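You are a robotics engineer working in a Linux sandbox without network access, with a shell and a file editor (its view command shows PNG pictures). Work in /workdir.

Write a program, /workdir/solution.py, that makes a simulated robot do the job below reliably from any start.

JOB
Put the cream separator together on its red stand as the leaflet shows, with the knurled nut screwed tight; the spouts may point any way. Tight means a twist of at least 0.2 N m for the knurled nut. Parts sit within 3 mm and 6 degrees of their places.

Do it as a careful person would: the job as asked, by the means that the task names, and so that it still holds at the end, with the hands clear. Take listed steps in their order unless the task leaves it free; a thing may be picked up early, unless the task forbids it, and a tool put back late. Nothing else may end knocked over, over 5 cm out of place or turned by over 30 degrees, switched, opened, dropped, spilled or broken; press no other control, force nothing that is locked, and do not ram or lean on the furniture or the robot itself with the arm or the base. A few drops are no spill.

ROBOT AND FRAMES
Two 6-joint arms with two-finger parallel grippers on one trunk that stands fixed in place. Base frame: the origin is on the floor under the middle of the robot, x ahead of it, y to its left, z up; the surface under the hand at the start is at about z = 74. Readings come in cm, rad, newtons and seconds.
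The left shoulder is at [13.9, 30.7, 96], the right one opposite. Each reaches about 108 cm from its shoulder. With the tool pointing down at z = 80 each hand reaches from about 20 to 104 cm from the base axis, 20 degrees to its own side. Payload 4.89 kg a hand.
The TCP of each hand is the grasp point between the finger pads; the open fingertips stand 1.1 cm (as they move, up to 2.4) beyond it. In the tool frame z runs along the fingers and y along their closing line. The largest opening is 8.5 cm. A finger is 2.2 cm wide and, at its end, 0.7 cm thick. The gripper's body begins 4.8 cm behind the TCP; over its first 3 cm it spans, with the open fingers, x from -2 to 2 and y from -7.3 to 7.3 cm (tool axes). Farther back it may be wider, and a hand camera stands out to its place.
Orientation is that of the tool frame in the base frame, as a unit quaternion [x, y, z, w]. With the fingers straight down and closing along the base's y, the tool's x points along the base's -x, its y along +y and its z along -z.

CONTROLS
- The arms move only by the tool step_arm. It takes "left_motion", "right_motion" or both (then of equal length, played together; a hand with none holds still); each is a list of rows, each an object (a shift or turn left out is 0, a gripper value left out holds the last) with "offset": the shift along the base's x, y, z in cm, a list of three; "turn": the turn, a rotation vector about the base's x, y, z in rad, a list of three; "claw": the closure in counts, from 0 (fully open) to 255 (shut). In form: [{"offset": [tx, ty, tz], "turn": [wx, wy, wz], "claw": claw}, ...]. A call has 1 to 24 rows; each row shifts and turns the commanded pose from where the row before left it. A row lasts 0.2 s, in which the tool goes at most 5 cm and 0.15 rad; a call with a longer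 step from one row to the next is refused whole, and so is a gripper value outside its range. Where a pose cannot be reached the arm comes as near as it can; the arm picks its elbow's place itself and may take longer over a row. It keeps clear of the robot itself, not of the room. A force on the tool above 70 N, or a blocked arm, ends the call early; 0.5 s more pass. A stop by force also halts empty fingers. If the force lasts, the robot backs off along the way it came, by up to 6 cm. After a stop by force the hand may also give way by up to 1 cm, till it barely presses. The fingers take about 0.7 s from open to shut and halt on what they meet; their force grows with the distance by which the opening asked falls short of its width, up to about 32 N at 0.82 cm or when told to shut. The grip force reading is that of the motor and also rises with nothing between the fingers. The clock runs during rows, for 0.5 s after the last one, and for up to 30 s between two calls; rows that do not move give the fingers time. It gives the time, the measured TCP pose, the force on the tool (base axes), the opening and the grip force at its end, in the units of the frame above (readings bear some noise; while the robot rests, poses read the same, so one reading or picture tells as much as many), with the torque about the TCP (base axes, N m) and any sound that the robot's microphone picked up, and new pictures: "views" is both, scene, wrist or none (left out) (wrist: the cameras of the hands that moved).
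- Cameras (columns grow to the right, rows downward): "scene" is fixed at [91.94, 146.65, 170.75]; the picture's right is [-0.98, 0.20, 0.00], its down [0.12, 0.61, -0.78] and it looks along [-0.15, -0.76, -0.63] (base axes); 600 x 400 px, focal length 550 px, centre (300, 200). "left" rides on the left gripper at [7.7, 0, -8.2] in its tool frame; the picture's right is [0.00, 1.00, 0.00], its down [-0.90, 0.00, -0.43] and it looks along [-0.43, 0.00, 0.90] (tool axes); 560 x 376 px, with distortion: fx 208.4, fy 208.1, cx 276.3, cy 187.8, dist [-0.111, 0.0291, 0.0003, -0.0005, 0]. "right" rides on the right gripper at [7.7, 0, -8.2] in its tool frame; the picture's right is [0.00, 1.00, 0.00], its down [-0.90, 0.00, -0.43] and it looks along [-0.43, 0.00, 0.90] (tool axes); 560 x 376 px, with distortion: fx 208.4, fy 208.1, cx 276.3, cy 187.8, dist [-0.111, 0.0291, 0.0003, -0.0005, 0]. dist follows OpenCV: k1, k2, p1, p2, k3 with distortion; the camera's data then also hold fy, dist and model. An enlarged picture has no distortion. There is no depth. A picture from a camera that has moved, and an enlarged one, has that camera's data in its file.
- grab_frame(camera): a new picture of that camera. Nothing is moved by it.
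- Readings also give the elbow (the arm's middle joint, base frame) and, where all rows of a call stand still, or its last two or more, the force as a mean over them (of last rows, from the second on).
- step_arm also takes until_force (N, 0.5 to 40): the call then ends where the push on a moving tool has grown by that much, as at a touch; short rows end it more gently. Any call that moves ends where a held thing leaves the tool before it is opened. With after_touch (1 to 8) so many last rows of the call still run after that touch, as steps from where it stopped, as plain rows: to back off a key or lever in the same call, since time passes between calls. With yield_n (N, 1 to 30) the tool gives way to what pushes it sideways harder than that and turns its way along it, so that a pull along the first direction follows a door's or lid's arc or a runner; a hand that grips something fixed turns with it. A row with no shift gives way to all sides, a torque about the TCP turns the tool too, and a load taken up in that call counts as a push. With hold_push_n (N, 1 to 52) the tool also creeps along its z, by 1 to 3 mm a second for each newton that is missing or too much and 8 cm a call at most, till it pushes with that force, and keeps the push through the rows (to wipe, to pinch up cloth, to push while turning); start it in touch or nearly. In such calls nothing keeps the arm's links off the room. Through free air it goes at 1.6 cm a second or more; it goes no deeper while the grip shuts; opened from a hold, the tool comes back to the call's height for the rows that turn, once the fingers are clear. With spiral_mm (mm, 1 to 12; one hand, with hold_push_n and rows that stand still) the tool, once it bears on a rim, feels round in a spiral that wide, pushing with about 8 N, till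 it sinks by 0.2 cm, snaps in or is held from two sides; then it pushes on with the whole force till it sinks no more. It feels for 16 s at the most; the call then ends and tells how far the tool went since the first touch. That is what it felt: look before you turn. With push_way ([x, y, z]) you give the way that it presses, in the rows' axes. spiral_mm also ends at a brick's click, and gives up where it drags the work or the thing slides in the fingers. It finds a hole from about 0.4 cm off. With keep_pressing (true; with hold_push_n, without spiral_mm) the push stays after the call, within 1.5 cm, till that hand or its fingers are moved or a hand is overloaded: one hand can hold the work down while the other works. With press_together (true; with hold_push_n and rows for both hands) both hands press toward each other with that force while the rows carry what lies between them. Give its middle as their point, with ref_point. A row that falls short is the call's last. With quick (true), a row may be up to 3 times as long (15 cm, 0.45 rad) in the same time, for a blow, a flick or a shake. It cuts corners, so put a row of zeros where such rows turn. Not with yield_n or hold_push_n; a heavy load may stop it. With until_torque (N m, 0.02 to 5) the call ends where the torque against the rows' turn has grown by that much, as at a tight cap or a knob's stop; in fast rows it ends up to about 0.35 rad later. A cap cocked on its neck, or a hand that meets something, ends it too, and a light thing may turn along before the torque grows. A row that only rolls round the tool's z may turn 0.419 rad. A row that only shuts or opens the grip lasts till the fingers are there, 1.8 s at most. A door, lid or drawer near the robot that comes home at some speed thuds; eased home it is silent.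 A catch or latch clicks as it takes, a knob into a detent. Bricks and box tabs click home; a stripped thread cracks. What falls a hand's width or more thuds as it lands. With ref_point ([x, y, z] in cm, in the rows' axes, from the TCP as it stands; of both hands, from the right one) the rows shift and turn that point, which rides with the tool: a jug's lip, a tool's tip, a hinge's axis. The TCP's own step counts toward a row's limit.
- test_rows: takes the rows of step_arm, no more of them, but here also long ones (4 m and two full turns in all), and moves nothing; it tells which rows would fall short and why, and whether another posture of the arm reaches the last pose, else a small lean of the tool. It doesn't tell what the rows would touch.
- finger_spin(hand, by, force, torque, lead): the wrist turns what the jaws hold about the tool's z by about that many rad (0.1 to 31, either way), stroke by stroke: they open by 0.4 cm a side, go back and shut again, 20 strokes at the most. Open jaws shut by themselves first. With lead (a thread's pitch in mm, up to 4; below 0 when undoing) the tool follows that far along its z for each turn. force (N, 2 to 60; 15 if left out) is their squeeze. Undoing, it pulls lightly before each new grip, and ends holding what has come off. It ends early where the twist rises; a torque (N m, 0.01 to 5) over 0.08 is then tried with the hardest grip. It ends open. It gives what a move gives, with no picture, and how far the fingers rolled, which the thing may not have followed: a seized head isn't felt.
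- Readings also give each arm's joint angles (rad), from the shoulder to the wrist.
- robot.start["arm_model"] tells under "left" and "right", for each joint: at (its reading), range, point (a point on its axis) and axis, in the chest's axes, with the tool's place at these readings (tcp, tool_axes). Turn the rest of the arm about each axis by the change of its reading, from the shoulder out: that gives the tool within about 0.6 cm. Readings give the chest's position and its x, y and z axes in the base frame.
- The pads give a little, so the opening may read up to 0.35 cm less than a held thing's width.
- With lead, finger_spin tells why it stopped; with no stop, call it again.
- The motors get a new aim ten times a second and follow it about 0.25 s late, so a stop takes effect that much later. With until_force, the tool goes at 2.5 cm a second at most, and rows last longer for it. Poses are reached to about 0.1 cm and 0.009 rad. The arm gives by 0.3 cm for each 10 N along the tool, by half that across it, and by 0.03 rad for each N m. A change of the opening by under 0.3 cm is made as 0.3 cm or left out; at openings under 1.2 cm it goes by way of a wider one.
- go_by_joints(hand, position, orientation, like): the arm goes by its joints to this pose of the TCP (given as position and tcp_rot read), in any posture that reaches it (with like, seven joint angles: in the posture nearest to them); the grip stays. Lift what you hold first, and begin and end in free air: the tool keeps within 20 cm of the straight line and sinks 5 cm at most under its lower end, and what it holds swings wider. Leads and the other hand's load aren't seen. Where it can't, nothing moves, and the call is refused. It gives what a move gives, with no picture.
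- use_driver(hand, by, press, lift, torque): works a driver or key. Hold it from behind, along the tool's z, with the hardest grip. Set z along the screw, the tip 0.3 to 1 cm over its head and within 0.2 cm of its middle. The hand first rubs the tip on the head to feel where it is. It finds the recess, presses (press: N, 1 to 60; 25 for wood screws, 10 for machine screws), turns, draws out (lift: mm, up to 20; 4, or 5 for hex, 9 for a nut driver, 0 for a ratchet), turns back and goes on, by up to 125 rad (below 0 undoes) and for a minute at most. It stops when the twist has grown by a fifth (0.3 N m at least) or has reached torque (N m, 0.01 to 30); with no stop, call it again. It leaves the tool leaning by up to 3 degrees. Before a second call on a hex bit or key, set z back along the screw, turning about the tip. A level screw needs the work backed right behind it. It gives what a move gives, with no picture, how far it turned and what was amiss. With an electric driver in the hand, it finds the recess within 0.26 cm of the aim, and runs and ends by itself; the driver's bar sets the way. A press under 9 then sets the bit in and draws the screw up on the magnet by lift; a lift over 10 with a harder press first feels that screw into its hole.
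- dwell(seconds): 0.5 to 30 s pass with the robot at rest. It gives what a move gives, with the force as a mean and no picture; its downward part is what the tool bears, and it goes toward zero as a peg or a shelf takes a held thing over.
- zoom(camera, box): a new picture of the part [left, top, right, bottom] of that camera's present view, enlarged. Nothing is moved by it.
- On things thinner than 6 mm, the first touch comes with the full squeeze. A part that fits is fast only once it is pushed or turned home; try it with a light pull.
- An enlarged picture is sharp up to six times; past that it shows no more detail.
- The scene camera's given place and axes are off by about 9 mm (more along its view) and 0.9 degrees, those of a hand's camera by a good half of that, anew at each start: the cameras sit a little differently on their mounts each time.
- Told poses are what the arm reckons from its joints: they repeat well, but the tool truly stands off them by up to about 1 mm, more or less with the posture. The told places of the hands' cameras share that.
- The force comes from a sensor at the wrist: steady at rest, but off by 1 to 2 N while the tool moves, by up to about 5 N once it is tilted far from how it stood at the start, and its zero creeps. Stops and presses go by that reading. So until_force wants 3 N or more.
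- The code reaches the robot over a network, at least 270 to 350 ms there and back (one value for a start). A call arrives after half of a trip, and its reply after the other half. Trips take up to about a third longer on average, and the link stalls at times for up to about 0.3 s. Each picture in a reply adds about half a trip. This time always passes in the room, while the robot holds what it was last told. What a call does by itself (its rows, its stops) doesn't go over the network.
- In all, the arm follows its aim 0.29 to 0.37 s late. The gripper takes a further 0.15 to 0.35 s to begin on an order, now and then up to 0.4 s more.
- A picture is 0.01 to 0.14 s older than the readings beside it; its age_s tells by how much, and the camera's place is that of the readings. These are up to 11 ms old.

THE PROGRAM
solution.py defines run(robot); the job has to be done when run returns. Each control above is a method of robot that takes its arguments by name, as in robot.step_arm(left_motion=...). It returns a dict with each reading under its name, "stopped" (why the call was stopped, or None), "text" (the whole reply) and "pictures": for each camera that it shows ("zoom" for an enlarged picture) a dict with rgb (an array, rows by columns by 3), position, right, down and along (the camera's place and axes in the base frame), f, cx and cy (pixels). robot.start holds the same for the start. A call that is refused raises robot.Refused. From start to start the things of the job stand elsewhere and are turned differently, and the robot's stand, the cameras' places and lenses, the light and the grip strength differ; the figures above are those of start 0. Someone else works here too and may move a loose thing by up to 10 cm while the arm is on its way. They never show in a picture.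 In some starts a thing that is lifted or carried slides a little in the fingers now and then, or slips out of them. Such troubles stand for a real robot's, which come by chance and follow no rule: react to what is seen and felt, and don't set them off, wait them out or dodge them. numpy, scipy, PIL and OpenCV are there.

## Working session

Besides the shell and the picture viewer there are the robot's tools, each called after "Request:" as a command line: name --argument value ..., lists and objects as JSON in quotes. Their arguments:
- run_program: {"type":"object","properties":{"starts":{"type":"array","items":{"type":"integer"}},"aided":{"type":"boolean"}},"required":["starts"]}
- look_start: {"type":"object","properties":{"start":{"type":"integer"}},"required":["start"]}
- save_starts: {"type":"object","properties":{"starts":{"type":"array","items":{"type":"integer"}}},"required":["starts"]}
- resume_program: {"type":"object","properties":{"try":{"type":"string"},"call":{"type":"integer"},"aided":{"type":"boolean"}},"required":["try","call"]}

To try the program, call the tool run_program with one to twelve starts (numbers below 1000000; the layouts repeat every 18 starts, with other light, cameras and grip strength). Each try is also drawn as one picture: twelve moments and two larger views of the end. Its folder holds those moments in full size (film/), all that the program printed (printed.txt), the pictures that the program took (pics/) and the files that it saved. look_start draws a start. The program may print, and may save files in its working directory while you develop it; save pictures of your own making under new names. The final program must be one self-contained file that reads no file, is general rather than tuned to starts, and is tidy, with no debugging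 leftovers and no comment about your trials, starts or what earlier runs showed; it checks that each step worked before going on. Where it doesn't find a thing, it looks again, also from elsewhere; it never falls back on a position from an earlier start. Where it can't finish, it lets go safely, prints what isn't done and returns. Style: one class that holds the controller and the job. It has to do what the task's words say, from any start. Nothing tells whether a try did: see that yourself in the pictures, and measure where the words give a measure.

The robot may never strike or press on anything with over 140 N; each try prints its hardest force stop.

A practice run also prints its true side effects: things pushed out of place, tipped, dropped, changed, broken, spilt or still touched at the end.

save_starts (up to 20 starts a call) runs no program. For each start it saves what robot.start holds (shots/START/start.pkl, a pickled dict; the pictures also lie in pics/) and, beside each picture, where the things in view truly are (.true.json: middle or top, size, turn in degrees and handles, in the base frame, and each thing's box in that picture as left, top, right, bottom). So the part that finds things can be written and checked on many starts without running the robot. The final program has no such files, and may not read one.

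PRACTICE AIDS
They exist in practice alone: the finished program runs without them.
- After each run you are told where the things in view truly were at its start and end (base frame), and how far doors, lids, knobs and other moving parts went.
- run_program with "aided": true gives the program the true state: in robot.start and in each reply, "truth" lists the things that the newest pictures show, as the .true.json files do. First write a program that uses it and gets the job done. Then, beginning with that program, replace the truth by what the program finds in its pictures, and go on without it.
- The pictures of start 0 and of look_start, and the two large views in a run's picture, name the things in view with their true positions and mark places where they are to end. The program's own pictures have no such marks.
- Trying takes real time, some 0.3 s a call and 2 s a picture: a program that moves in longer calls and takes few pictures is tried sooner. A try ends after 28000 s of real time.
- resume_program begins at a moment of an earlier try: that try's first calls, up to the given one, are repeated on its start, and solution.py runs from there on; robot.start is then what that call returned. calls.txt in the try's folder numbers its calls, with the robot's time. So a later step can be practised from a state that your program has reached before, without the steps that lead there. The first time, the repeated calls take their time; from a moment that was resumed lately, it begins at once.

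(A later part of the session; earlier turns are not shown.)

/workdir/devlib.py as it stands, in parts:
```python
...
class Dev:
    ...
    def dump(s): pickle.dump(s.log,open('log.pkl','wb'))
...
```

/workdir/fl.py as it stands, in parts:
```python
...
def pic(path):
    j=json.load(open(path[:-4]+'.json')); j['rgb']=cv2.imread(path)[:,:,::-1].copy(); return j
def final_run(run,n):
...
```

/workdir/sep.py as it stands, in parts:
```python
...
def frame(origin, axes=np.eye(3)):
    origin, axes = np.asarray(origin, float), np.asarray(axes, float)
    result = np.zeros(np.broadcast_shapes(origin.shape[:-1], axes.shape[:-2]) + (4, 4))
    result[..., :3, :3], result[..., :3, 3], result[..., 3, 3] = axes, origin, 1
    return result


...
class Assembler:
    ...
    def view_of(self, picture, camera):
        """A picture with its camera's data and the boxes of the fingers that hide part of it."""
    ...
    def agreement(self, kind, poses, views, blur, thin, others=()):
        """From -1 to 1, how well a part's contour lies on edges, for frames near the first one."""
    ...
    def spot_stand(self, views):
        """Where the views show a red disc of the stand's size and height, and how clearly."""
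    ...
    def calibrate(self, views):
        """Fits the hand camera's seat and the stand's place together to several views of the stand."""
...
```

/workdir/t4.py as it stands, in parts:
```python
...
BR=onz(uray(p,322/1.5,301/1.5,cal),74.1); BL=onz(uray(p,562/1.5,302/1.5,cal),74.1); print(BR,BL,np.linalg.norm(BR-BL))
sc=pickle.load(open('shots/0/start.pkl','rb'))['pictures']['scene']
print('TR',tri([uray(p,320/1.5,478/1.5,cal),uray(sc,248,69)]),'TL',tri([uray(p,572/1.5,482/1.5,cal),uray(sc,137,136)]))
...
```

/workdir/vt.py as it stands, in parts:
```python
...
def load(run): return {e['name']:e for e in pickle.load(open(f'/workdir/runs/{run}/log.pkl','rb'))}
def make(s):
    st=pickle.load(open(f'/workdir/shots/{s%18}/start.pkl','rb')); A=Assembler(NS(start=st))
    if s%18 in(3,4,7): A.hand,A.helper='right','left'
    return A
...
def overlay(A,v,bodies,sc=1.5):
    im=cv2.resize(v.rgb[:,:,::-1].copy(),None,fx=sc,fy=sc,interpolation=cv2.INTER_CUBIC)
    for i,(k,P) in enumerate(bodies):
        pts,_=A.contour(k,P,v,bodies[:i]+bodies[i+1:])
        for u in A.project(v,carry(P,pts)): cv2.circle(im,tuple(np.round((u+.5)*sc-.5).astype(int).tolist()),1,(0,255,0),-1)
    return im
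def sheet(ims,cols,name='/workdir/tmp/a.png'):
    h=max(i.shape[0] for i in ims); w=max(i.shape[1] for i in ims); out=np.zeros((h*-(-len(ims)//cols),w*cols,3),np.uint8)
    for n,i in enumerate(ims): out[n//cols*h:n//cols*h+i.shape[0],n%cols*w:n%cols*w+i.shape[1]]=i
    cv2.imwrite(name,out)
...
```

Request:
run_program --starts '[120,121,122,123,124,125,126,127,128,129,130,131]'

```text
start 120: the program ran to its end; ended at 684 s after 307 calls; force stops 0; side effects: none; picture: runs/032_start120/film.png
truly, at the start (base frame, cm): bowl bottom middle [53.6, 36.7, 78.6], turned -155.0 degrees; rubber ring middle [59.9, 4.0, 76.1], turned -146.0 degrees; skimming disc middle [44.7, 23.4, 77.5], turned -139.0 degrees; skimming disc middle [38.2, 17.9, 77.5], turned -139.0 degrees; skimming disc middle [31.8, 12.3, 77.5], turned -139.0 degrees; skimming disc middle [50.2, 17.0, 77.5], turned -139.0 degrees; skimming disc middle [43.8, 11.4, 77.5], turned -139.0 degrees; necked disc middle [37.4, 5.9, 78.2], turned -139.0 degrees; bowl hood middle [65.5, 20.5, 77.6], turned -155.0 degrees; skim milk spout middle [110.3, 47.4, 77.5], turned -138.0 degrees; cream spout middle [86.6, 43.1, 75.6], turned 48.0 degrees; float chamber middle [75.2, 53.5, 76.3], turned -152.0 degrees; float middle [68.2, 43.2, 75.4], turned -126.0 degrees; milk tank middle [91.4, 67.9, 77.9], turned -131.0 degrees; tap plug middle [50.7, -0.1, 79.5], turned -132.0 degrees; knurled nut middle [44.0, -8.0, 74.6], turned -142.0 degrees
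truly, at the end (base frame, cm): bowl hood middle [69.6, 32.8, 86.8], turned -156.0 degrees; skim milk spout middle [68.8, 30.1, 85.6], turned -106.0 degrees; cream spout middle [70.7, 35.1, 90.1], turned 64.0 degrees; float chamber middle [69.5, 33.0, 93.4], turned -162.0 degrees; float middle [69.6, 32.9, 94.0], turned -126.0 degrees; milk tank middle [69.5, 33.0, 99.0], turned -128.0 degrees; tap plug middle [69.5, 33.1, 101.0], turned -132.0 degrees
Trying again: the fingers did not close on the float chamber
Trying again: the float chamber is not where it was
The separator is put together.

start 121: the program ran to its end; ended at 684 s after 295 calls; force stops 0; side effects: none; picture: runs/032_start121/film.png
truly, at the start (base frame, cm): bowl bottom middle [54.4, 33.2, 78.6], turned -117.0 degrees; rubber ring middle [58.8, 5.8, 76.1], turned -138.0 degrees; skimming disc middle [42.1, 20.9, 77.5], turned -134.0 degrees; skimming disc middle [36.1, 14.8, 77.5], turned -134.0 degrees; skimming disc middle [30.2, 8.7, 77.5], turned -134.0 degrees; skimming disc middle [48.2, 15.0, 77.5], turned -134.0 degrees; skimming disc middle [42.2, 8.9, 77.5], turned -134.0 degrees; necked disc middle [36.3, 2.8, 78.2], turned -134.0 degrees; bowl hood middle [65.1, 17.0, 77.6], turned -117.0 degrees; skim milk spout middle [111.2, 41.9, 77.5], turned -109.0 degrees; cream spout middle [86.0, 41.4, 75.6], turned 52.0 degrees; float chamber middle [76.8, 53.4, 76.3], turned -138.0 degrees; float middle [66.3, 45.4, 75.4], turned -162.0 degrees; milk tank middle [90.8, 67.6, 77.9], turned -131.0 degrees; tap plug middle [45.8, -1.9, 79.5], turned -139.0 degrees; knurled nut middle [64.1, -10.5, 74.6], turned -159.0 degrees
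truly, at the end (base frame, cm): bowl hood middle [69.5, 32.8, 86.8], turned -113.0 degrees; skim milk spout middle [70.2, 30.0, 85.6], turned -78.0 degrees; cream spout middle [70.6, 35.2, 90.1], turned 67.0 degrees; float chamber middle [69.5, 32.9, 93.4], turned -150.0 degrees; float middle [69.6, 32.8, 94.0], turned -162.0 degrees; milk tank middle [69.5, 32.9, 99.0], turned -135.0 degrees; tap plug middle [69.4, 32.9, 101.1], turned -139.0 degrees
The separator is put together.

start 122: the program ran to its end; ended at 754 s after 328 calls; force stops 0; side effects: none; picture: runs/032_start122/film.png
truly, at the start (base frame, cm): bowl bottom middle [57.6, 36.3, 78.6], turned -111.0 degrees; rubber ring middle [58.4, 6.0, 76.1], turned -131.0 degrees; skimming disc middle [42.1, 22.5, 77.5], turned -131.0 degrees; skimming disc middle [36.5, 16.0, 77.5], turned -131.0 degrees; skimming disc middle [31.0, 9.6, 77.5], turned -131.0 degrees; skimming disc middle [48.5, 16.9, 77.5], turned -131.0 degrees; skimming disc middle [42.9, 10.5, 77.5], turned -131.0 degrees; necked disc middle [37.4, 4.0, 78.2], turned -131.0 degrees; bowl hood middle [61.8, 20.3, 77.6], turned -151.0 degrees; skim milk spout middle [110.1, 42.4, 77.5], turned -153.0 degrees; cream spout middle [85.3, 42.8, 75.6], turned 43.0 degrees; float chamber middle [77.4, 55.9, 76.3], turned -124.0 degrees; float middle [66.3, 45.2, 75.4], turned -114.0 degrees; milk tank middle [93.2, 66.1, 77.9], turned -133.0 degrees; tap plug middle [59.2, -7.2, 79.5], turned -140.0 degrees; knurled nut middle [43.2, -7.6, 74.6], turned -124.0 degrees
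truly, at the end (base frame, cm): skim milk spout middle [67.0, 31.6, 85.6], turned -154.0 degrees; cream spout middle [71.0, 34.9, 90.1], turned 57.0 degrees; milk tank middle [69.5, 32.9, 99.0], turned -133.0 degrees; tap plug middle [66.0, 33.7, 100.2], turned -133.0 degrees
Not finished: the plug does not sit upright in the tank. Not fitted: tap plug.

start 123: the program ran to its end; ended at 249 s after 107 calls; force stops 0; side effects: none; picture: runs/032_start123/film.png
truly, at the start (base frame, cm): bowl bottom middle [48.2, 30.4, 78.6], turned -140.0 degrees; rubber ring middle [57.7, 6.0, 76.1], turned -135.0 degrees; skimming disc middle [42.6, 19.5, 77.5], turned -137.0 degrees; skimming disc middle [36.4, 13.7, 77.5], turned -137.0 degrees; skimming disc middle [30.2, 7.9, 77.5], turned -137.0 degrees; skimming disc middle [48.4, 13.4, 77.5], turned -137.0 degrees; skimming disc middle [42.2, 7.5, 77.5], turned -137.0 degrees; necked disc middle [36.0, 1.7, 78.2], turned -137.0 degrees; bowl hood middle [64.9, 20.2, 77.6], turned -171.0 degrees; skim milk spout middle [107.6, 42.9, 77.5], turned -139.0 degrees; cream spout middle [85.8, 43.6, 75.6], turned 66.0 degrees; float chamber middle [77.4, 58.2, 76.3], turned -131.0 degrees; float middle [57.4, 37.1, 75.4], turned -166.0 degrees; milk tank middle [95.2, 65.0, 77.9], turned -138.0 degrees; tap plug middle [53.9, -6.5, 79.5], turned -132.0 degrees; knurled nut middle [57.9, -11.2, 74.6], turned -169.0 degrees
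truly, at the end (base frame, cm): bowl bottom middle [69.6, 32.9, 87.1], turned -141.0 degrees; rubber ring middle [69.6, 32.8, 83.0], turned -135.0 degrees; skimming disc middle [42.6, 19.5, 77.5], turned -137.0 degrees; skimming disc middle [36.4, 13.7, 77.5], turned -137.0 degrees; skimming disc middle [30.2, 7.9, 77.5], turned -137.0 degrees; skimming disc middle [48.4, 13.4, 77.5], turned -137.0 degrees; skimming disc middle [42.2, 7.5, 77.5], turned -137.0 degrees; necked disc middle [36.0, 1.7, 78.2], turned -137.0 degrees; bowl hood middle [64.9, 20.2, 77.6], turned -171.0 degrees; skim milk spout middle [107.6, 42.9, 77.5], turned -139.0 degrees; cream spout middle [85.8, 43.6, 75.6], turned 66.0 degrees; float chamber middle [77.4, 58.2, 76.3], turned -131.0 degrees; float middle [57.4, 37.1, 75.4], turned -166.0 degrees; milk tank middle [95.2, 65.0, 77.9], turned -138.0 degrees; tap plug middle [53.9, -6.5, 79.5], turned -132.0 degrees; knurled nut middle [57.9, -11.2, 74.6], turned -169.0 degrees
Trying again: the rubber ring does not sit well
Trying again: the fingers met something over the rubber ring
Trying again: the fingers met something over the rubber ring
Trying again: the fingers met something over the rubber ring
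Trying again: the fingers met something over the rubber ring
Trying again: the fingers met something over the rubber ring
Trying again: the fingers met something over the rubber ring
Trying again: the fingers met something over the rubber ring
Trying again: the fingers met something over the rubber ring
Trying again: the fingers met something over the rubber ring
Trying again: the fingers met something over the rubber ring
Trying again: the fingers met something over the rubber ring
Not finished: the rubber ring could not be fitted. Not fitted: rubber ring, skimming disc, skimming disc, skimming disc, skimming disc, skimming disc, necked disc, bowl hood, knurled nut, skim milk spout, cream spout, float chamber, float, milk tank, tap plug.

start 124: the program ran to its end; ended at 668 s after 293 calls; force stops 0; side effects: none; picture: runs/032_start124/film.png
truly, at the start (base frame, cm): bowl bottom middle [53.7, 32.5, 78.6], turned -135.0 degrees; rubber ring middle [62.5, 4.4, 76.1], turned -130.0 degrees; skimming disc middle [41.0, 24.7, 77.5], turned -131.0 degrees; skimming disc middle [35.4, 18.3, 77.5], turned -131.0 degrees; skimming disc middle [29.8, 11.9, 77.5], turned -131.0 degrees; skimming disc middle [47.4, 19.2, 77.5], turned -131.0 degrees; skimming disc middle [41.8, 12.7, 77.5], turned -131.0 degrees; necked disc middle [36.2, 6.3, 78.2], turned -131.0 degrees; bowl hood middle [62.0, 24.5, 77.6], turned -158.0 degrees; skim milk spout middle [107.5, 51.9, 77.5], turned -141.0 degrees; cream spout middle [85.5, 43.0, 75.6], turned 46.0 degrees; float chamber middle [77.0, 55.4, 76.3], turned -155.0 degrees; float middle [64.2, 49.5, 75.4], turned -137.0 degrees; milk tank middle [92.5, 66.9, 77.9], turned -129.0 degrees;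 tap plug middle [45.8, -1.1, 79.5], turned -141.0 degrees; knurled nut middle [59.1, -6.6, 74.6], turned -161.0 degrees
truly, at the end (base frame, cm): bowl hood middle [69.6, 33.0, 86.8], turned -158.0 degrees; skim milk spout middle [68.0, 30.4, 85.6], turned -123.0 degrees; cream spout middle [71.3, 34.8, 90.1], turned 48.0 degrees; float chamber middle [69.6, 32.9, 93.4], turned -138.0 degrees; float middle [69.7, 32.8, 94.0], turned -137.0 degrees; milk tank middle [69.6, 32.8, 99.0], turned -128.0 degrees; tap plug middle [69.6, 32.8, 101.1], turned -141.0 degrees; knurled nut middle [69.7, 32.9, 91.0], turned -166.0 degrees
The separator is put together.

start 125: the program ran to its end; ended at 686 s after 307 calls; force stops 0; side effects: none; picture: runs/032_start125/film.png
truly, at the start (base frame, cm): bowl bottom middle [54.9, 34.7, 78.6], turned -111.0 degrees; rubber ring middle [64.1, 3.6, 76.1], turned -109.0 degrees; skimming disc middle [42.1, 21.0, 77.5], turned -134.0 degrees; skimming disc middle [36.2, 14.8, 77.5], turned -134.0 degrees; skimming disc middle [30.4, 8.7, 77.5], turned -134.0 degrees; skimming disc middle [48.2, 15.1, 77.5], turned -134.0 degrees; skimming disc middle [42.4, 8.9, 77.5], turned -134.0 degrees; necked disc middle [36.5, 2.8, 78.2], turned -134.0 degrees; bowl hood middle [61.4, 23.1, 77.6], turned -165.0 degrees; skim milk spout middle [109.7, 48.6, 77.5], turned -133.0 degrees; cream spout middle [84.4, 42.4, 75.6], turned 37.0 degrees; float chamber middle [72.3, 54.4, 76.3], turned -130.0 degrees; float middle [66.8, 41.8, 75.4], turned -149.0 degrees; milk tank middle [91.9, 68.1, 77.9], turned -139.0 degrees; tap plug middle [51.3, -3.4, 79.5], turned -150.0 degrees; knurled nut middle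 [56.3, -10.1, 74.6], turned -156.0 degrees
truly, at the end (base frame, cm): skim milk spout middle [69.0, 30.0, 85.6], turned -103.0 degrees; cream spout middle [71.9, 33.8, 90.1], turned 22.0 degrees; float chamber middle [69.5, 32.8, 93.4], turned -115.0 degrees; milk tank middle [69.5, 32.9, 99.0], turned -135.0 degrees; tap plug middle [69.5, 32.9, 101.1], turned -145.0 degrees
Trying again: the fingers met something over the cream spout
The separator is put together.

start 126: the program ran to its end; ended at 671 s after 480 calls; force stops 0; side effects: none; picture: runs/032_start126/film.png
truly, at the start (base frame, cm): bowl bottom middle [57.4, 40.1, 78.6], turned -145.0 degrees; rubber ring middle [61.5, 5.4, 76.1], turned -134.0 degrees; skimming disc middle [42.2, 26.6, 77.5], turned -135.0 degrees; skimming disc middle [36.2, 20.6, 77.5], turned -135.0 degrees; skimming disc middle [30.2, 14.5, 77.5], turned -135.0 degrees; skimming disc middle [48.2, 20.7, 77.5], turned -135.0 degrees; skimming disc middle [42.2, 14.6, 77.5], turned -135.0 degrees; necked disc middle [36.3, 8.6, 78.2], turned -135.0 degrees; bowl hood middle [62.9, 21.2, 77.6], turned -120.0 degrees; skim milk spout middle [108.9, 44.1, 77.5], turned -140.0 degrees; cream spout middle [85.5, 40.4, 75.6], turned 42.0 degrees; float chamber middle [77.0, 56.8, 76.3], turned -142.0 degrees; float middle [66.0, 44.8, 75.4], turned -146.0 degrees; milk tank middle [90.5, 67.5, 77.9], turned -135.0 degrees; tap plug middle [49.9, 0.2, 79.5], turned -109.0 degrees; knurled nut middle [59.0, -7.2, 74.6], turned -169.0 degrees
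truly, at the end (base frame, cm): bowl bottom middle [80.7, 24.2, 80.0], turned -163.0 degrees; rubber ring middle [61.5, 5.4, 76.1], turned -134.0 degrees; skimming disc middle [42.2, 26.6, 77.5], turned -135.0 degrees; skimming disc middle [36.2, 20.6, 77.5], turned -135.0 degrees; skimming disc middle [30.2, 14.5, 77.5], turned -135.0 degrees; skimming disc middle [48.2, 20.7, 77.5], turned -135.0 degrees; skimming disc middle [42.2, 14.6, 77.5], turned -135.0 degrees; necked disc middle [36.3, 8.6, 78.2], turned -135.0 degrees; bowl hood middle [62.9, 21.2, 77.6], turned -120.0 degrees; skim milk spout middle [108.9, 44.1, 77.5], turned -140.0 degrees; cream spout middle [85.5, 40.4, 75.6], turned 42.0 degrees; float chamber middle [77.0, 56.8, 76.3], turned -142.0 degrees; float middle [66.0, 44.8, 75.4], turned -146.0 degrees; milk tank middle [90.5, 67.5, 77.9], turned -135.0 degrees; tap plug middle [49.9, 0.2, 79.5], turned -109.0 degrees; knurled nut middle [59.0, -7.2, 74.6], turned -169.0 degrees
Trying again: the bowl bottom does not go down onto its seat
Trying again: the bowl bottom does not go down onto its seat
Trying again: the bowl bottom does not go down onto its seat
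Trying again: the bowl bottom does not go down onto its seat
Trying again: the bowl bottom does not go down onto its seat
Trying again: the bowl bottom does not go down onto its seat
Trying again: the bowl bottom does not go down onto its seat
Trying again: the bowl bottom does not go down onto its seat
Trying again: the bowl bottom does not go down onto its seat
Trying again: the bowl bottom does not go down onto its seat
Trying again: the bowl bottom does not go down onto its seat
Trying again: there is no clear way for the left hand
Not finished: the bowl bottom could not be fitted. Not fitted: bowl bottom, rubber ring, skimming disc, skimming disc, skimming disc, skimming disc, skimming disc, necked disc, bowl hood, knurled nut, skim milk spout, cream spout, float chamber, float, milk tank, tap plug.

start 127: the program ran to its end; ended at 666 s after 295 calls; force stops 0; side effects: none; picture: runs/032_start127/film.png
truly, at the start (base frame, cm): bowl bottom middle [54.4, 38.6, 78.6], turned -129.0 degrees; rubber ring middle [62.0, 2.9, 76.1], turned -128.0 degrees; skimming disc middle [41.3, 22.7, 77.5], turned -127.0 degrees; skimming disc middle [36.1, 15.9, 77.5], turned -127.0 degrees; skimming disc middle [31.0, 9.1, 77.5], turned -127.0 degrees; skimming disc middle [48.0, 17.5, 77.5], turned -127.0 degrees; skimming disc middle [42.9, 10.8, 77.5], turned -127.0 degrees; necked disc middle [37.7, 4.0, 78.2], turned -127.0 degrees; bowl hood middle [59.3, 27.3, 77.6], turned -137.0 degrees; skim milk spout middle [109.8, 44.3, 77.5], turned -156.0 degrees; cream spout middle [87.6, 45.2, 75.6], turned 45.0 degrees; float chamber middle [74.0, 53.7, 76.3], turned -120.0 degrees; float middle [65.7, 43.9, 75.4], turned -132.0 degrees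; milk tank middle [91.7, 67.3, 77.9], turned -135.0 degrees; tap plug middle [54.5, -3.7, 79.5], turned -99.0 degrees; knurled nut middle [63.7, -13.8, 74.6], turned -97.0 degrees
truly, at the end (base frame, cm): skim milk spout middle [66.7, 32.4, 85.6], turned -171.0 degrees; cream spout middle [71.2, 34.6, 90.1], turned 47.0 degrees; float chamber middle [69.6, 32.9, 93.4], turned -103.0 degrees; float middle [69.7, 32.8, 94.0], turned -131.0 degrees; milk tank middle [69.6, 32.9, 99.0], turned -136.0 degrees; tap plug middle [69.6, 32.8, 101.0], turned -99.0 degrees
The separator is put together.

start 128: the program ran to its end; ended at 692 s after 293 calls; force stops 0; side effects: none; picture: runs/032_start128/film.png
truly, at the start (base frame, cm): bowl bottom middle [52.1, 33.4, 78.6], turned -113.0 degrees; rubber ring middle [62.0, 1.5, 76.1], turned -138.0 degrees; skimming disc middle [40.8, 23.2, 77.5], turned -138.0 degrees; skimming disc middle [34.5, 17.5, 77.5], turned -138.0 degrees; skimming disc middle [28.1, 11.9, 77.5], turned -138.0 degrees; skimming disc middle [46.5, 16.8, 77.5], turned -138.0 degrees; skimming disc middle [40.1, 11.2, 77.5], turned -138.0 degrees; necked disc middle [33.8, 5.5, 78.2], turned -138.0 degrees; bowl hood middle [59.4, 25.1, 77.6], turned -136.0 degrees; skim milk spout middle [110.3, 41.8, 77.5], turned -116.0 degrees; cream spout middle [88.1, 42.0, 75.6], turned 45.0 degrees; float chamber middle [77.0, 54.1, 76.3], turned -142.0 degrees; float middle [67.2, 46.2, 75.4], turned -131.0 degrees; milk tank middle [91.2, 67.5, 77.9], turned -136.0 degrees; tap plug middle [48.8, 5.0, 79.5], turned -166.0 degrees; knurled nut middle [54.7, -11.9, 74.6], turned -166.0 degrees
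truly, at the end (base frame, cm): skim milk spout middle [68.9, 30.0, 85.6], turned -103.0 degrees; cream spout middle [71.3, 34.6, 90.1], turned 45.0 degrees; float chamber middle [69.5, 32.8, 93.4], turned -128.0 degrees; float middle [69.4, 32.8, 94.0], turned -131.0 degrees; milk tank middle [69.5, 32.8, 99.0], turned -133.0 degrees; tap plug middle [69.5, 32.8, 101.0], turned -166.0 degrees
The separator is put together.

start 129: the program ran to its end; ended at 232 s after 102 calls; force stops 0; side effects: none; picture: runs/032_start129/film.png
truly, at the start (base frame, cm): bowl bottom middle [60.6, -14.4, 78.6], turned -174.0 degrees; rubber ring middle [46.9, -34.3, 76.1], turned 175.0 degrees; skimming disc middle [48.5, -14.4, 77.5], turned 174.0 degrees; skimming disc middle [40.1, -13.5, 77.5], turned 174.0 degrees; skimming disc middle [31.6, -12.7, 77.5], turned 174.0 degrees; skimming disc middle [47.7, -22.8, 77.5], turned 174.0 degrees; skimming disc middle [39.3, -22.0, 77.5], turned 174.0 degrees; necked disc middle [30.8, -21.2, 78.2], turned 174.0 degrees; bowl hood middle [59.8, -34.0, 77.6], turned -157.0 degrees; skim milk spout middle [109.6, -50.7, 77.5], turned 176.0 degrees; cream spout middle [91.8, -32.7, 75.6], turned 7.0 degrees; float chamber middle [93.4, -14.8, 76.3], turned -174.0 degrees; float middle [77.4, -16.2, 75.4], turned -147.0 degrees; milk tank middle [111.6, -21.3, 77.9], turned 176.0 degrees; tap plug middle [33.9, -40.8, 79.5], turned -158.0 degrees; knurled nut middle [39.8, -51.5, 74.6], turned 150.0 degrees
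truly, at the end (base frame, cm): bowl bottom middle [72.5, -26.1, 87.1], turned -173.0 degrees; rubber ring middle [62.6, -31.6, 77.2], turned -39.0 degrees; skimming disc middle [48.5, -14.4, 77.5], turned 174.0 degrees; skimming disc middle [40.1, -13.5, 77.5], turned 174.0 degrees; skimming disc middle [31.6, -12.7, 77.5], turned 174.0 degrees; skimming disc middle [47.7, -22.8, 77.5], turned 174.0 degrees; skimming disc middle [39.3, -22.0, 77.5], turned 174.0 degrees; necked disc middle [30.8, -21.2, 78.2], turned 174.0 degrees; bowl hood middle [59.8, -34.0, 77.6], turned -157.0 degrees; skim milk spout middle [109.6, -50.7, 77.5], turned 176.0 degrees; cream spout middle [91.8, -32.7, 75.6], turned 7.0 degrees; float chamber middle [93.4, -14.8, 76.3], turned -174.0 degrees; float middle [77.4, -16.2, 75.4], turned -147.0 degrees; milk tank middle [111.6, -21.3, 77.9], turned 176.0 degrees; tap plug middle [33.9, -40.8, 79.5], turned -158.0 degrees; knurled nut middle [39.8, -51.5, 74.6], turned 150.0 degrees
Trying again: the rubber ring slipped from the fingers
Trying again: the fingers met something over the rubber ring
Trying again: the fingers met something over the rubber ring
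Trying again: the fingers met something over the rubber ring
Trying again: the fingers met something over the rubber ring
Trying again: the fingers met something over the rubber ring
Trying again: the fingers met something over the rubber ring
Trying again: the fingers met something over the rubber ring
Trying again: the fingers met something over the rubber ring
Trying again: the fingers met something over the rubber ring
Trying again: the fingers met something over the rubber ring
Trying again: the fingers met something over the rubber ring
Not finished: the rubber ring could not be fitted. Not fitted: rubber ring, skimming disc, skimming disc, skimming disc, skimming disc, skimming disc, necked disc, bowl hood, knurled nut, skim milk spout, cream spout, float chamber, float, milk tank, tap plug.

start 130: the program ran to its end; ended at 823 s after 340 calls; force stops 0; side effects: none; picture: runs/032_start130/film.png
truly, at the start (base frame, cm): bowl bottom middle [60.5, -15.5, 78.6], turned -156.0 degrees; rubber ring middle [44.8, -39.7, 76.1], turned -177.0 degrees; skimming disc middle [46.6, -15.5, 77.5], turned 176.0 degrees; skimming disc middle [38.1, -14.9, 77.5], turned 176.0 degrees; skimming disc middle [29.6, -14.4, 77.5], turned 176.0 degrees; skimming disc middle [46.1, -24.0, 77.5], turned 176.0 degrees; skimming disc middle [37.6, -23.4, 77.5], turned 176.0 degrees; necked disc middle [29.1, -22.9, 78.2], turned 176.0 degrees; bowl hood middle [59.3, -30.7, 77.6], turned -178.0 degrees; skim milk spout middle [108.0, -50.8, 77.5], turned -162.0 degrees; cream spout middle [90.5, -29.3, 75.6], turned 4.0 degrees; float chamber middle [91.9, -13.6, 76.3], turned 170.0 degrees; float middle [76.7, -16.0, 75.4], turned 169.0 degrees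; milk tank middle [112.0, -27.2, 77.9], turned 179.0 degrees; tap plug middle [34.8, -33.0, 79.5], turned -155.0 degrees; knurled nut middle [42.8, -58.6, 74.6], turned -176.0 degrees
truly, at the end (base frame, cm): bowl bottom middle [72.5, -26.0, 87.1], turned -172.0 degrees; rubber ring middle [72.4, -26.1, 83.0], turned -146.0 degrees; skimming disc middle [72.5, -26.1, 85.4], turned -154.0 degrees; skimming disc middle [72.5, -26.0, 86.4], turned -156.0 degrees; skimming disc middle [72.5, -26.0, 86.9], turned 171.0 degrees; skimming disc middle [72.5, -26.0, 85.0], turned 171.0 degrees; skimming disc middle [72.5, -26.0, 85.9], turned -174.0 degrees; necked disc middle [72.5, -26.0, 88.1], turned 171.0 degrees; bowl hood middle [72.6, -26.0, 86.8], turned -175.0 degrees; skim milk spout middle [70.1, -24.3, 85.6], turned 144.0 degrees; cream spout middle [74.7, -25.1, 90.1], turned 20.0 degrees; float chamber middle [72.4, -26.0, 93.4], turned 155.0 degrees; float middle [72.6, -26.0, 94.0], turned 169.0 degrees; milk tank middle [72.5, -26.1, 99.0], turned 177.0 degrees; tap plug middle [72.6, -26.2, 101.1], turned -154.0 degrees; knurled nut middle [72.5, -26.0, 91.0], turned 173.0 degrees
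Trying again: the cream spout slipped from the fingers
The separator is put together.

start 131: the program ran to its end; ended at 666 s after 292 calls; force stops 0; side effects: none; picture: runs/032_start131/film.png
truly, at the start (base frame, cm): bowl bottom middle [52.8, 32.1, 78.6], turned -108.0 degrees; rubber ring middle [60.4, 2.0, 76.1], turned -130.0 degrees; skimming disc middle [41.7, 21.2, 77.5], turned -131.0 degrees; skimming disc middle [36.1, 14.8, 77.5], turned -131.0 degrees; skimming disc middle [30.6, 8.3, 77.5], turned -131.0 degrees; skimming disc middle [48.1, 15.7, 77.5], turned -131.0 degrees; skimming disc middle [42.6, 9.2, 77.5], turned -131.0 degrees; necked disc middle [37.0, 2.8, 78.2], turned -131.0 degrees; bowl hood middle [64.0, 22.3, 77.6], turned -141.0 degrees; skim milk spout middle [106.4, 53.1, 77.5], turned -136.0 degrees; cream spout middle [84.7, 40.0, 75.6], turned 49.0 degrees; float chamber middle [77.2, 55.5, 76.3], turned -139.0 degrees; float middle [57.5, 42.8, 75.4], turned -118.0 degrees; milk tank middle [92.3, 66.1, 77.9], turned -133.0 degrees; tap plug middle [50.3, -3.6, 79.5], turned -104.0 degrees; knurled nut middle [61.5, -14.5, 74.6], turned -141.0 degrees
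truly, at the end (base frame, cm): bowl bottom middle [69.6, 32.9, 87.1], turned -94.0 degrees; bowl hood middle [69.7, 32.9, 86.8], turned -141.0 degrees; skim milk spout middle [66.8, 32.2, 85.6], turned -167.0 degrees; cream spout middle [71.2, 34.8, 90.1], turned 50.0 degrees; float chamber middle [69.5, 33.0, 93.4], turned -126.0 degrees; milk tank middle [69.5, 33.0, 99.0], turned -129.0 degrees; tap plug middle [69.6, 33.1, 101.1], turned -104.0 degrees; knurled nut middle [69.6, 32.9, 91.0], turned -144.0 degrees
Trying again: the knurled nut is not where it was
The separator is put together.
```

```bash
cd /workdir; cat fl.py; ls runs/032_start126/pics | tr '\n' ' ' | cut -c1-900; echo; head -40 runs/032_start126/calls.txt | tr '\n' ';'
```

```text
"""views from the pics of a final-build run"""
from t11 import *
import glob
def pic(path):
    j=json.load(open(path[:-4]+'.json')); j['rgb']=cv2.imread(path)[:,:,::-1].copy(); return j
def final_run(run,n):
    A=make(n); d=f'runs/{run}_start{n}/pics/'; files=sorted(glob.glob(d+'*.png'))
    h=A.hand; first=pic(d+f'000_{h}.png')
    cam=lambda p: frame(p['position'],np.array([p['right'],p['down'],p['along']]).T)
    ax=cam(first); 
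    mount=frame([7.7,0,-8.2],np.array([[0,1,0],[-.9,0,-.43],[-.43,0,.9]]).T)
    def view(f,gap=0):
        p=pic(f); T=cam(p)@np.linalg.inv(mount); A.state={h+'_position':T[:3,3],h+'_tcp_rot':Rotation.from_matrix(T[:3,:3]).as_quat(),h+'_finger_gap':gap}
        v=A.view_of(p,h); v.n=int(os.path.basename(f)[:3]); return v
    files=[f for f in files if not os.path.basename(f).startswith('000')]
    sv=[view(f) for f in files[:6]]+[view(f) for f in files[10:14]]; st=[view(f,8.5) for f in files[6:10]]
    place,_=A.spot_stand(sv[:4:2]); A.stack=[NS(kind='stand',pose=frame(place))]; A.find_leaflet(sv[::2]); print(A.calibrate(st),A.stack[0].pose[:3,3]); A.find_leaflet(sv[::2])
    return A,sv,{int(os.path.basename(f)[:3]):f for f in files},view
000_left.json 000_left.png 000_right.json 000_right.png 000_scene.json 000_scene.png 003_left.json 003_left.png 005_zoom.json 005_zoom.png 007_left.json 007_left.png 008_zoom.json 008_zoom.png 011_left.json 011_left.png 012_zoom.json 012_zoom.png 014_zoom.json 014_zoom.png 017_zoom.json 017_zoom.png 019_zoom.json 019_zoom.png 022_zoom.json 022_zoom.png 024_left.json 024_left.png 025_zoom.json 025_zoom.png 028_left.json 028_left.png 029_zoom.json 029_zoom.png 032_left.json 032_left.png 033_zoom.json 033_zoom.png 036_left.json 036_left.png 037_zoom.json 037_zoom.png 040_left.json 040_left.png 041_zoom.json 041_zoom.png 044_left.json 044_left.png 045_zoom.json 045_zoom.png 048_left.json 048_left.png 049_zoom.json 049_zoom.png 052_zoom.json 052_zoom.png 054_zoom.json 054_zoom.png 062_zoom.json 062_zoom.png 069_zoom.json 069_zoom.png 075_zoom.json 075_zoom.png 080_zoom.json 080_zoom.png 086_z

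1 2.9 s step_arm;2 4.9 s step_arm;3 5.2 s grab_frame;4 5.7 s zoom;5 7.8 s step_arm;6 8.2 s grab_frame;7 8.6 s zoom;8 11.8 s step_arm;9 12.1 s grab_frame;10 12.5 s zoom;11 14.7 s step_arm;12 15.0 s zoom;13 17.5 s step_arm;14 17.8 s zoom;15 20.9 s step_arm;16 21.2 s zoom;17 24.4 s step_arm;18 24.7 s zoom;19 28.3 s step_arm;20 28.6 s grab_frame;21 29.1 s zoom;22 32.2 s step_arm;23 32.5 s grab_frame;24 32.9 s zoom;25 48.5 s step_arm;26 49.0 s grab_frame;27 49.5 s zoom;28 58.6 s step_arm;29 58.9 s grab_frame;30 59.4 s zoom;31 65.8 s step_arm;32 66.1 s grab_frame;33 66.5 s zoom;34 71.2 s step_arm;35 71.5 s grab_frame;36 71.9 s zoom;37 78.2 s step_arm;38 78.5 s grab_frame;39 79.0 s zoom;40 84.2 s step_arm;
```

View /workdir/runs/032_start126/film.png

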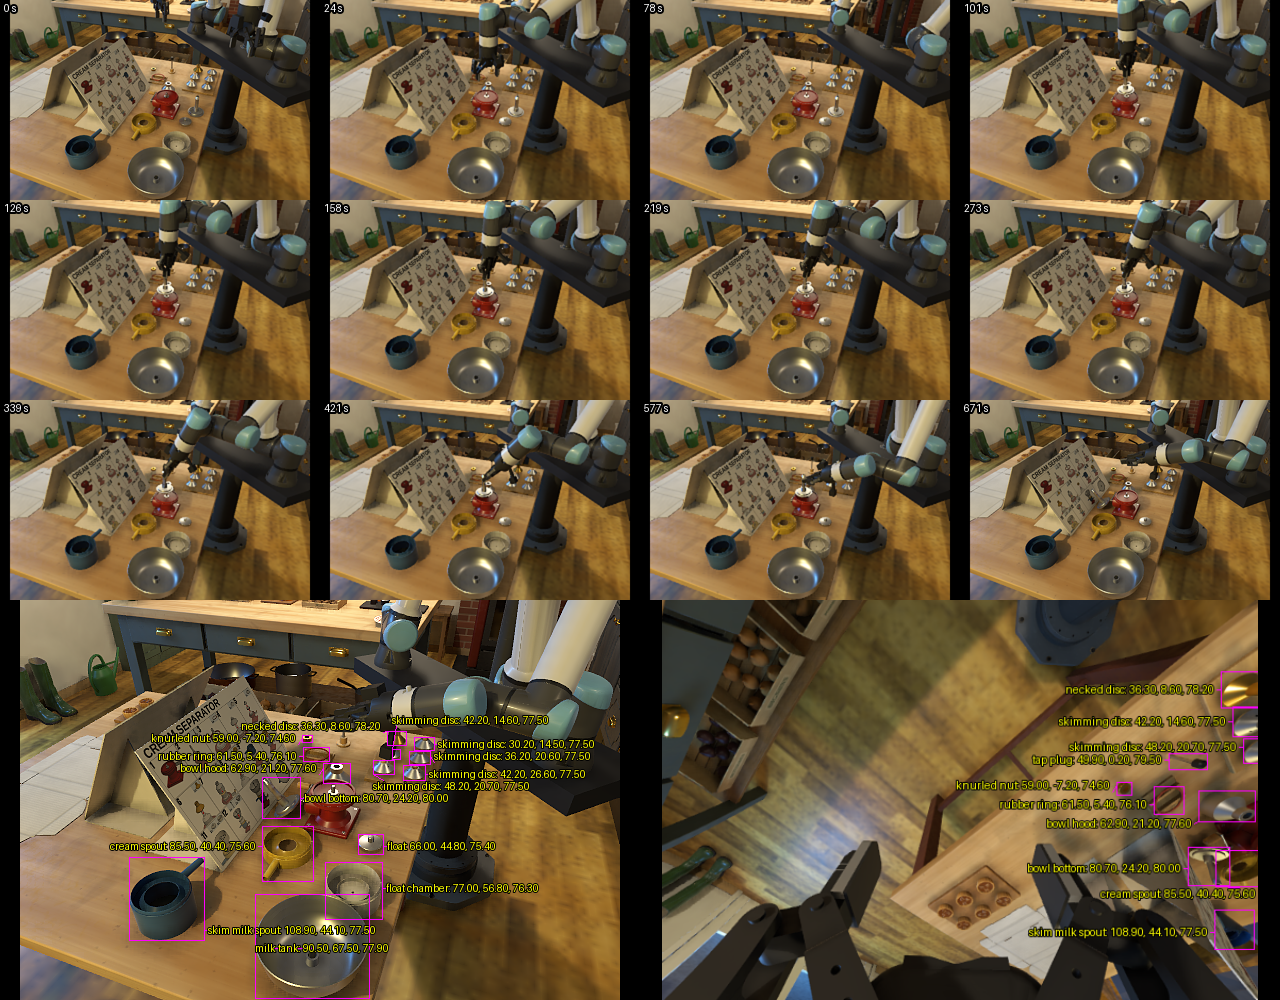

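```bash
cd /workdir && cat > t54.py <<'E'
from fl import *
A,sv,F,view=final_run('032',126)
print(A.mount_error*[1,1,1,57,57,57],A.leaflet[:2,3],np.degrees(np.arctan2(*A.leaflet[1::-1,0])))
st=[view(F[n],8.5) for n in (14,17,19,22)]
P,_=A.spot_stand(sv[:4:2]); print('spot',P,_)
sheet([overlay(A,v,[('stand',A.stack[0].pose)],1) for v in st]+[cv2.imread(F[n]) for n in (3,7,52,54,62)],3)
E
python3 t54.py
```

```text
True [69.79 32.91 74.  ]
[-0.2  -0.85 -0.12 -1.09  1.59 -1.27] [84.33 25.26] -139.10888704794735
spot [68.75 32.75 74.  ] 1.1037854
```

View /workdir/tmp/a.png

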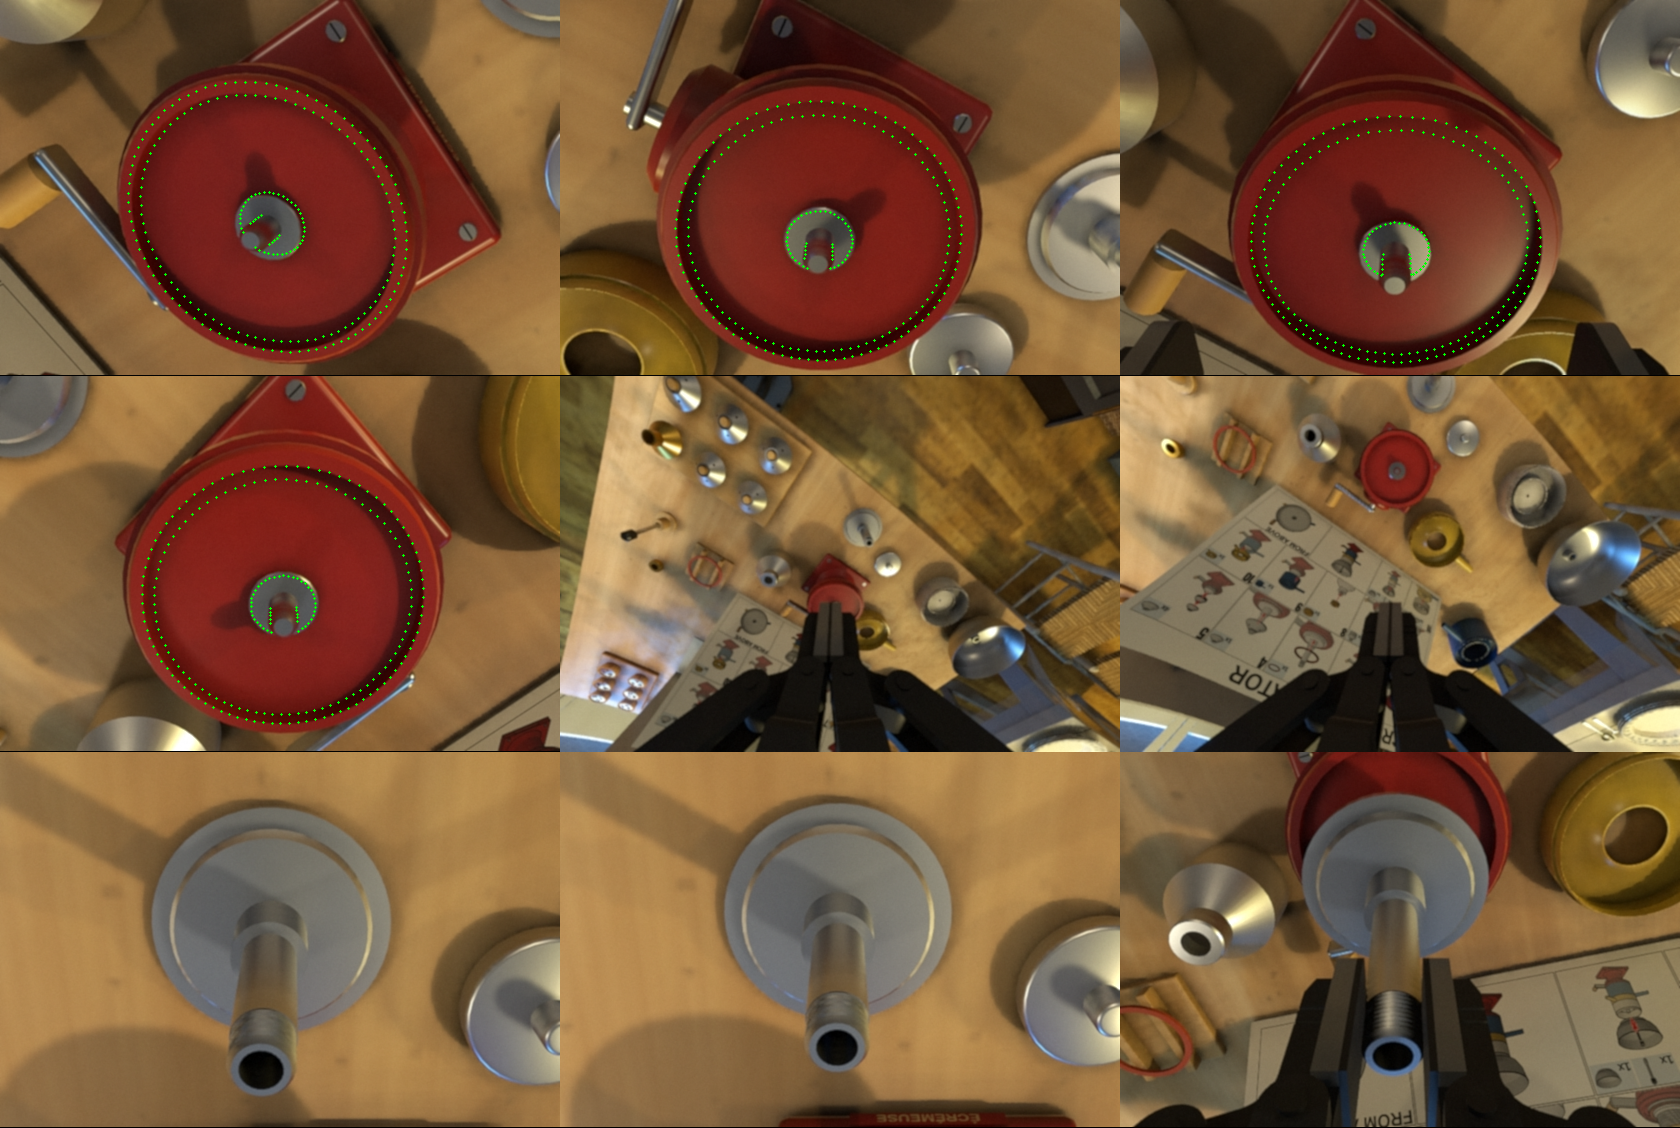

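```bash
cd /workdir && cat > cal_data.py <<'E'
from fl import *
def mount_of():
    st=pickle.load(open('shots/0/start.pkl','rb')); return frame([7.7,0,-8.2],np.array([[0,1,0],[-.9,0,-.43],[-.43,0,.9]]).T)
D={}
for d in sorted(glob.glob('runs/0[23]*_start*')):
    run,n=d[5:8],int(d.split('start')[1])
    if int(run)<22: continue
    files=[f for f in sorted(glob.glob(d+'/pics/*.png')) if not os.path.basename(f).startswith('000')]
    kinds=''.join('z' if 'zoom' in f else 'w' for f in files[:16]); i=kinds.find('zzzzz')
    if i<0 or n in D: continue
    D[n]=(run,files[:i+1],files[i+1:i+5])
pickle.dump(D,open('tmp/cal.pkl','wb')); print(len(D),sorted(D))
E
python3 cal_data.py; cat > cal.py <<'E'
from fl import *
D=pickle.load(open('tmp/cal.pkl','rb'))
cam=lambda p: frame(p['position'],np.array([p['right'],p['down'],p['along']]).T)
def setup(n):
    run,sv,st=D[n]; A=make(n); h=A.hand; s=A.robot.start
    mount=np.linalg.inv(frame(s[h+'_position'],Rotation.from_quat(s[h+'_tcp_rot']).as_matrix()))@cam(s['pictures'][h])
    def view(f,gap=0):
        p=pic(f); T=cam(p)@np.linalg.inv(mount); A.state={h+'_position':T[:3,3],h+'_tcp_rot':Rotation.from_matrix(T[:3,:3]).as_quat(),h+'_finger_gap':gap}
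        v=A.view_of(p,h); v.n=int(os.path.basename(f)[:3]); return v
    sv=[view(f) for f in sv]; st=[view(f,8.5) for f in st]
    A.stack=[NS(kind='stand',pose=frame(A.spot_stand(sv[:4:2])[0]))]; A.view=view
    return A,sv,st
if __name__=='__main__':
  for n in sorted(D)[int(sys.argv[1])::2]:
    A,sv,st=setup(n); ok=A.calibrate(st); P=A.stack[0].pose
    print(n,D[n][0],ok,P[:3,3],A.mount_error*[1,1,1,57,57,57],np.array([A.agreement('stand',P[None],[v],1.,1)[0] for v in st]),flush=True)
E
(python3 cal.py 0 > tmp/o1.txt 2>&1 &); python3 cal.py 1 > tmp/o2.txt 2>&1; sleep 3; sort -n tmp/o1.txt tmp/o2.txt
```

```text
42 [0, 1, 2, 3, 4, 5, 6, 7, 8, 9, 10, 11, 12, 13, 14, 15, 16, 17, 108, 109, 110, 111, 112, 113, 114, 115, 116, 117, 118, 119, 120, 121, 122, 123, 124, 125, 126, 127, 128, 129, 130, 131]
0 022 True [69.67 32.93 74.  ] [-0.05 -0.17 -0.34 -0.11  0.34 -0.08] [0.91 0.9  0.9  0.9 ]
1 029 True [69.56 32.86 74.02] [ 0.1  -0.16  1.35 -0.06  0.43 -0.14] [0.87 0.88 0.88 0.87]
2 022 True [69.64 32.95 74.01] [-0.06 -0.28  0.76  0.04  0.02 -0.18] [0.9  0.88 0.88 0.9 ]
3 022 True [ 72.52 -26.2   74.  ] [ 0.42 -0.23  0.21 -0.    0.18 -0.39] [0.88 0.88 0.88 0.89]
4 022 True [ 72.56 -25.92  73.99] [-0.23 -0.19 -1.03  0.06  0.17  0.09] [0.91 0.9  0.89 0.91]
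5 022 True [69.72 32.86 73.99] [ 0.1   0.29 -0.49 -0.38 -0.18  0.65] [0.87 0.87 0.86 0.88]
6 022 True [69.71 32.99 74.01] [-0.05 -0.27  0.35  0.52  0.08 -0.74] [0.89 0.9  0.88 0.89]
7 022 True [ 72.57 -26.    74.  ] [ 0.5   0.32 -0.06  0.89 -0.05 -0.47] [0.87 0.88 0.87 0.88]
8 022 True [69.72 32.86 74.  ] [ 0.19  0.38  0.06  0.32 -0.06  0.47] [0.91 0.92 0.89 0.91]
9 022 True [69.6  32.96 74.  ] [-0.19  0.12  0.26  0.18 -0.21 -0.46] [0.91 0.92 0.91 0.9 ]
10 022 True [69.6  32.89 73.99] [ 0.63  0.44 -0.81  0.01  0.63 -0.17] [0.9  0.9  0.89 0.88]
11 022 True [69.55 32.93 74.01] [-0.09 -0.31  0.35  0.56  0.34 -0.06] [0.89 0.9  0.86 0.89]
12 029 True [69.69 32.9  74.  ] [-0.21  0.34 -0.23 -0.31  0.04  0.04] [0.91 0.91 0.92 0.91]
13 029 True [69.72 32.98 74.01] [ 0.2  -0.72  0.23 -0.74  0.    0.05] [0.9  0.9  0.91 0.89]
14 022 True [69.7  32.99 74.  ] [ 0.41 -0.2   0.03 -0.18 -0.32 -0.35] [0.91 0.91 0.9  0.9 ]
15 029 True [69.61 32.97 74.01] [-0.47 -0.19  0.39  0.08 -0.58  0.08] [0.9  0.89 0.89 0.88]
16 029 True [69.56 32.95 74.  ] [-0.58  0.48  0.22 -0.18 -0.17  0.23] [0.88 0.86 0.87 0.86]
17 029 True [69.66 32.9  74.01] [ 0.2   0.31  0.58 -0.07 -0.79 -0.42] [0.87 0.88 0.89 0.87]
108 028 True [69.66 32.84 74.  ] [ 0.33  0.05 -0.31 -0.48  0.04 -0.08] [0.9  0.89 0.89 0.89]
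109 028 True [69.68 32.87 74.  ] [ 0.16 -0.18  0.01  0.33  0.05 -0.38] [0.91 0.92 0.9  0.9 ]
110 028 True [69.54 32.92 74.01] [ 0.14 -0.61  0.2  -0.49 -0.1  -0.71] [0.88 0.87 0.9  0.88]
111 028 True [ 72.56 -25.89  74.  ] [ 0.89  0.18 -0.14  0.46 -0.28 -0.81] [0.87 0.86 0.86 0.88]
112 028 True [ 72.59 -26.07  73.99] [-0.05 -0.07 -0.78  0.17  0.21 -0.02] [0.86 0.86 0.84 0.87]
113 028 True [69.64 32.81 74.  ] [-0.06 -0.24 -0.24  0.1   0.12 -0.72] [0.89 0.89 0.86 0.89]
114 028 True [69.61 32.79 74.  ] [-0.09 -0.28 -0.5  -0.21  0.19 -0.32] [0.9  0.89 0.89 0.89]
115 028 True [ 72.34 -25.97  74.  ] [ 0.2  -0.1  -0.32 -0.2  -0.38  0.45] [0.89 0.88 0.88 0.9 ]
116 028 True [69.61 32.81 74.01] [ 0.34  0.47  1.2   0.27  0.49 -0.36] [0.88 0.89 0.89 0.88]
117 028 True [69.75 32.89 73.98] [-0.19  0.19 -1.59  0.33 -0.02  0.2 ] [0.9  0.91 0.87 0.89]
118 028 True [69.59 32.89 74.01] [ 0.14  0.33  0.85  0.18 -0.16  0.15] [0.89 0.88 0.9  0.88]
119 028 True [69.56 32.91 74.02] [-0.36 -0.23  0.97  0.43  0.27  0.12] [0.88 0.89 0.87 0.89]
120 032 True [69.76 32.89 74.01] [ 0.41 -0.36  0.22 -0.46 -0.55  0.31] [0.89 0.9  0.9  0.89]
121 032 True [69.72 32.79 73.99] [ 0.28  0.44 -0.6   0.22 -0.18 -0.38] [0.87 0.87 0.87 0.88]
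122 032 True [69.53 32.88 74.01] [-0.07 -0.11  0.19  0.23 -0.39 -0.55] [0.9  0.91 0.91 0.9 ]
123 032 True [69.66 32.75 74.01] [ 0.53 -0.37  0.25  0.35 -0.54  0.57] [0.88 0.88 0.86 0.88]
124 032 True [69.74 32.9  73.99] [ 0.05  0.72 -0.3  -0.   -0.55 -0.32] [0.9  0.91 0.91 0.91]
125 032 True [69.69 32.81 73.99] [ 0.05  0.09  0.08  0.12 -0.46 -0.01] [0.89 0.9  0.89 0.89]
126 032 True [69.76 32.9  74.02] [ 0.28 -0.44  1.44  0.08  0.15 -0.62] [0.88 0.87 0.88 0.88]
127 032 True [69.72 32.82 74.01] [-0.55  0.26  0.99  0.45 -0.12 -0.44] [0.88 0.9  0.89 0.88]
128 032 True [69.67 32.79 74.01] [-0.76  0.38  0.88  0.61 -0.12  0.37] [0.89 0.9  0.9  0.9 ]
129 032 True [ 72.49 -25.9   74.01] [-0.03 -0.02  0.4   0.37 -0.2  -0.21] [0.84 0.83 0.85 0.85]
130 032 True [ 72.57 -26.07  74.  ] [-0.17 -0.13  0.03  0.42  0.03  0.16] [0.85 0.85 0.84 0.86]
131 032 True [69.65 32.98 73.99] [-0.13 -0.   -0.66  0.27 -0.49  0.43] [0.92 0.92 0.9  0.92]
```

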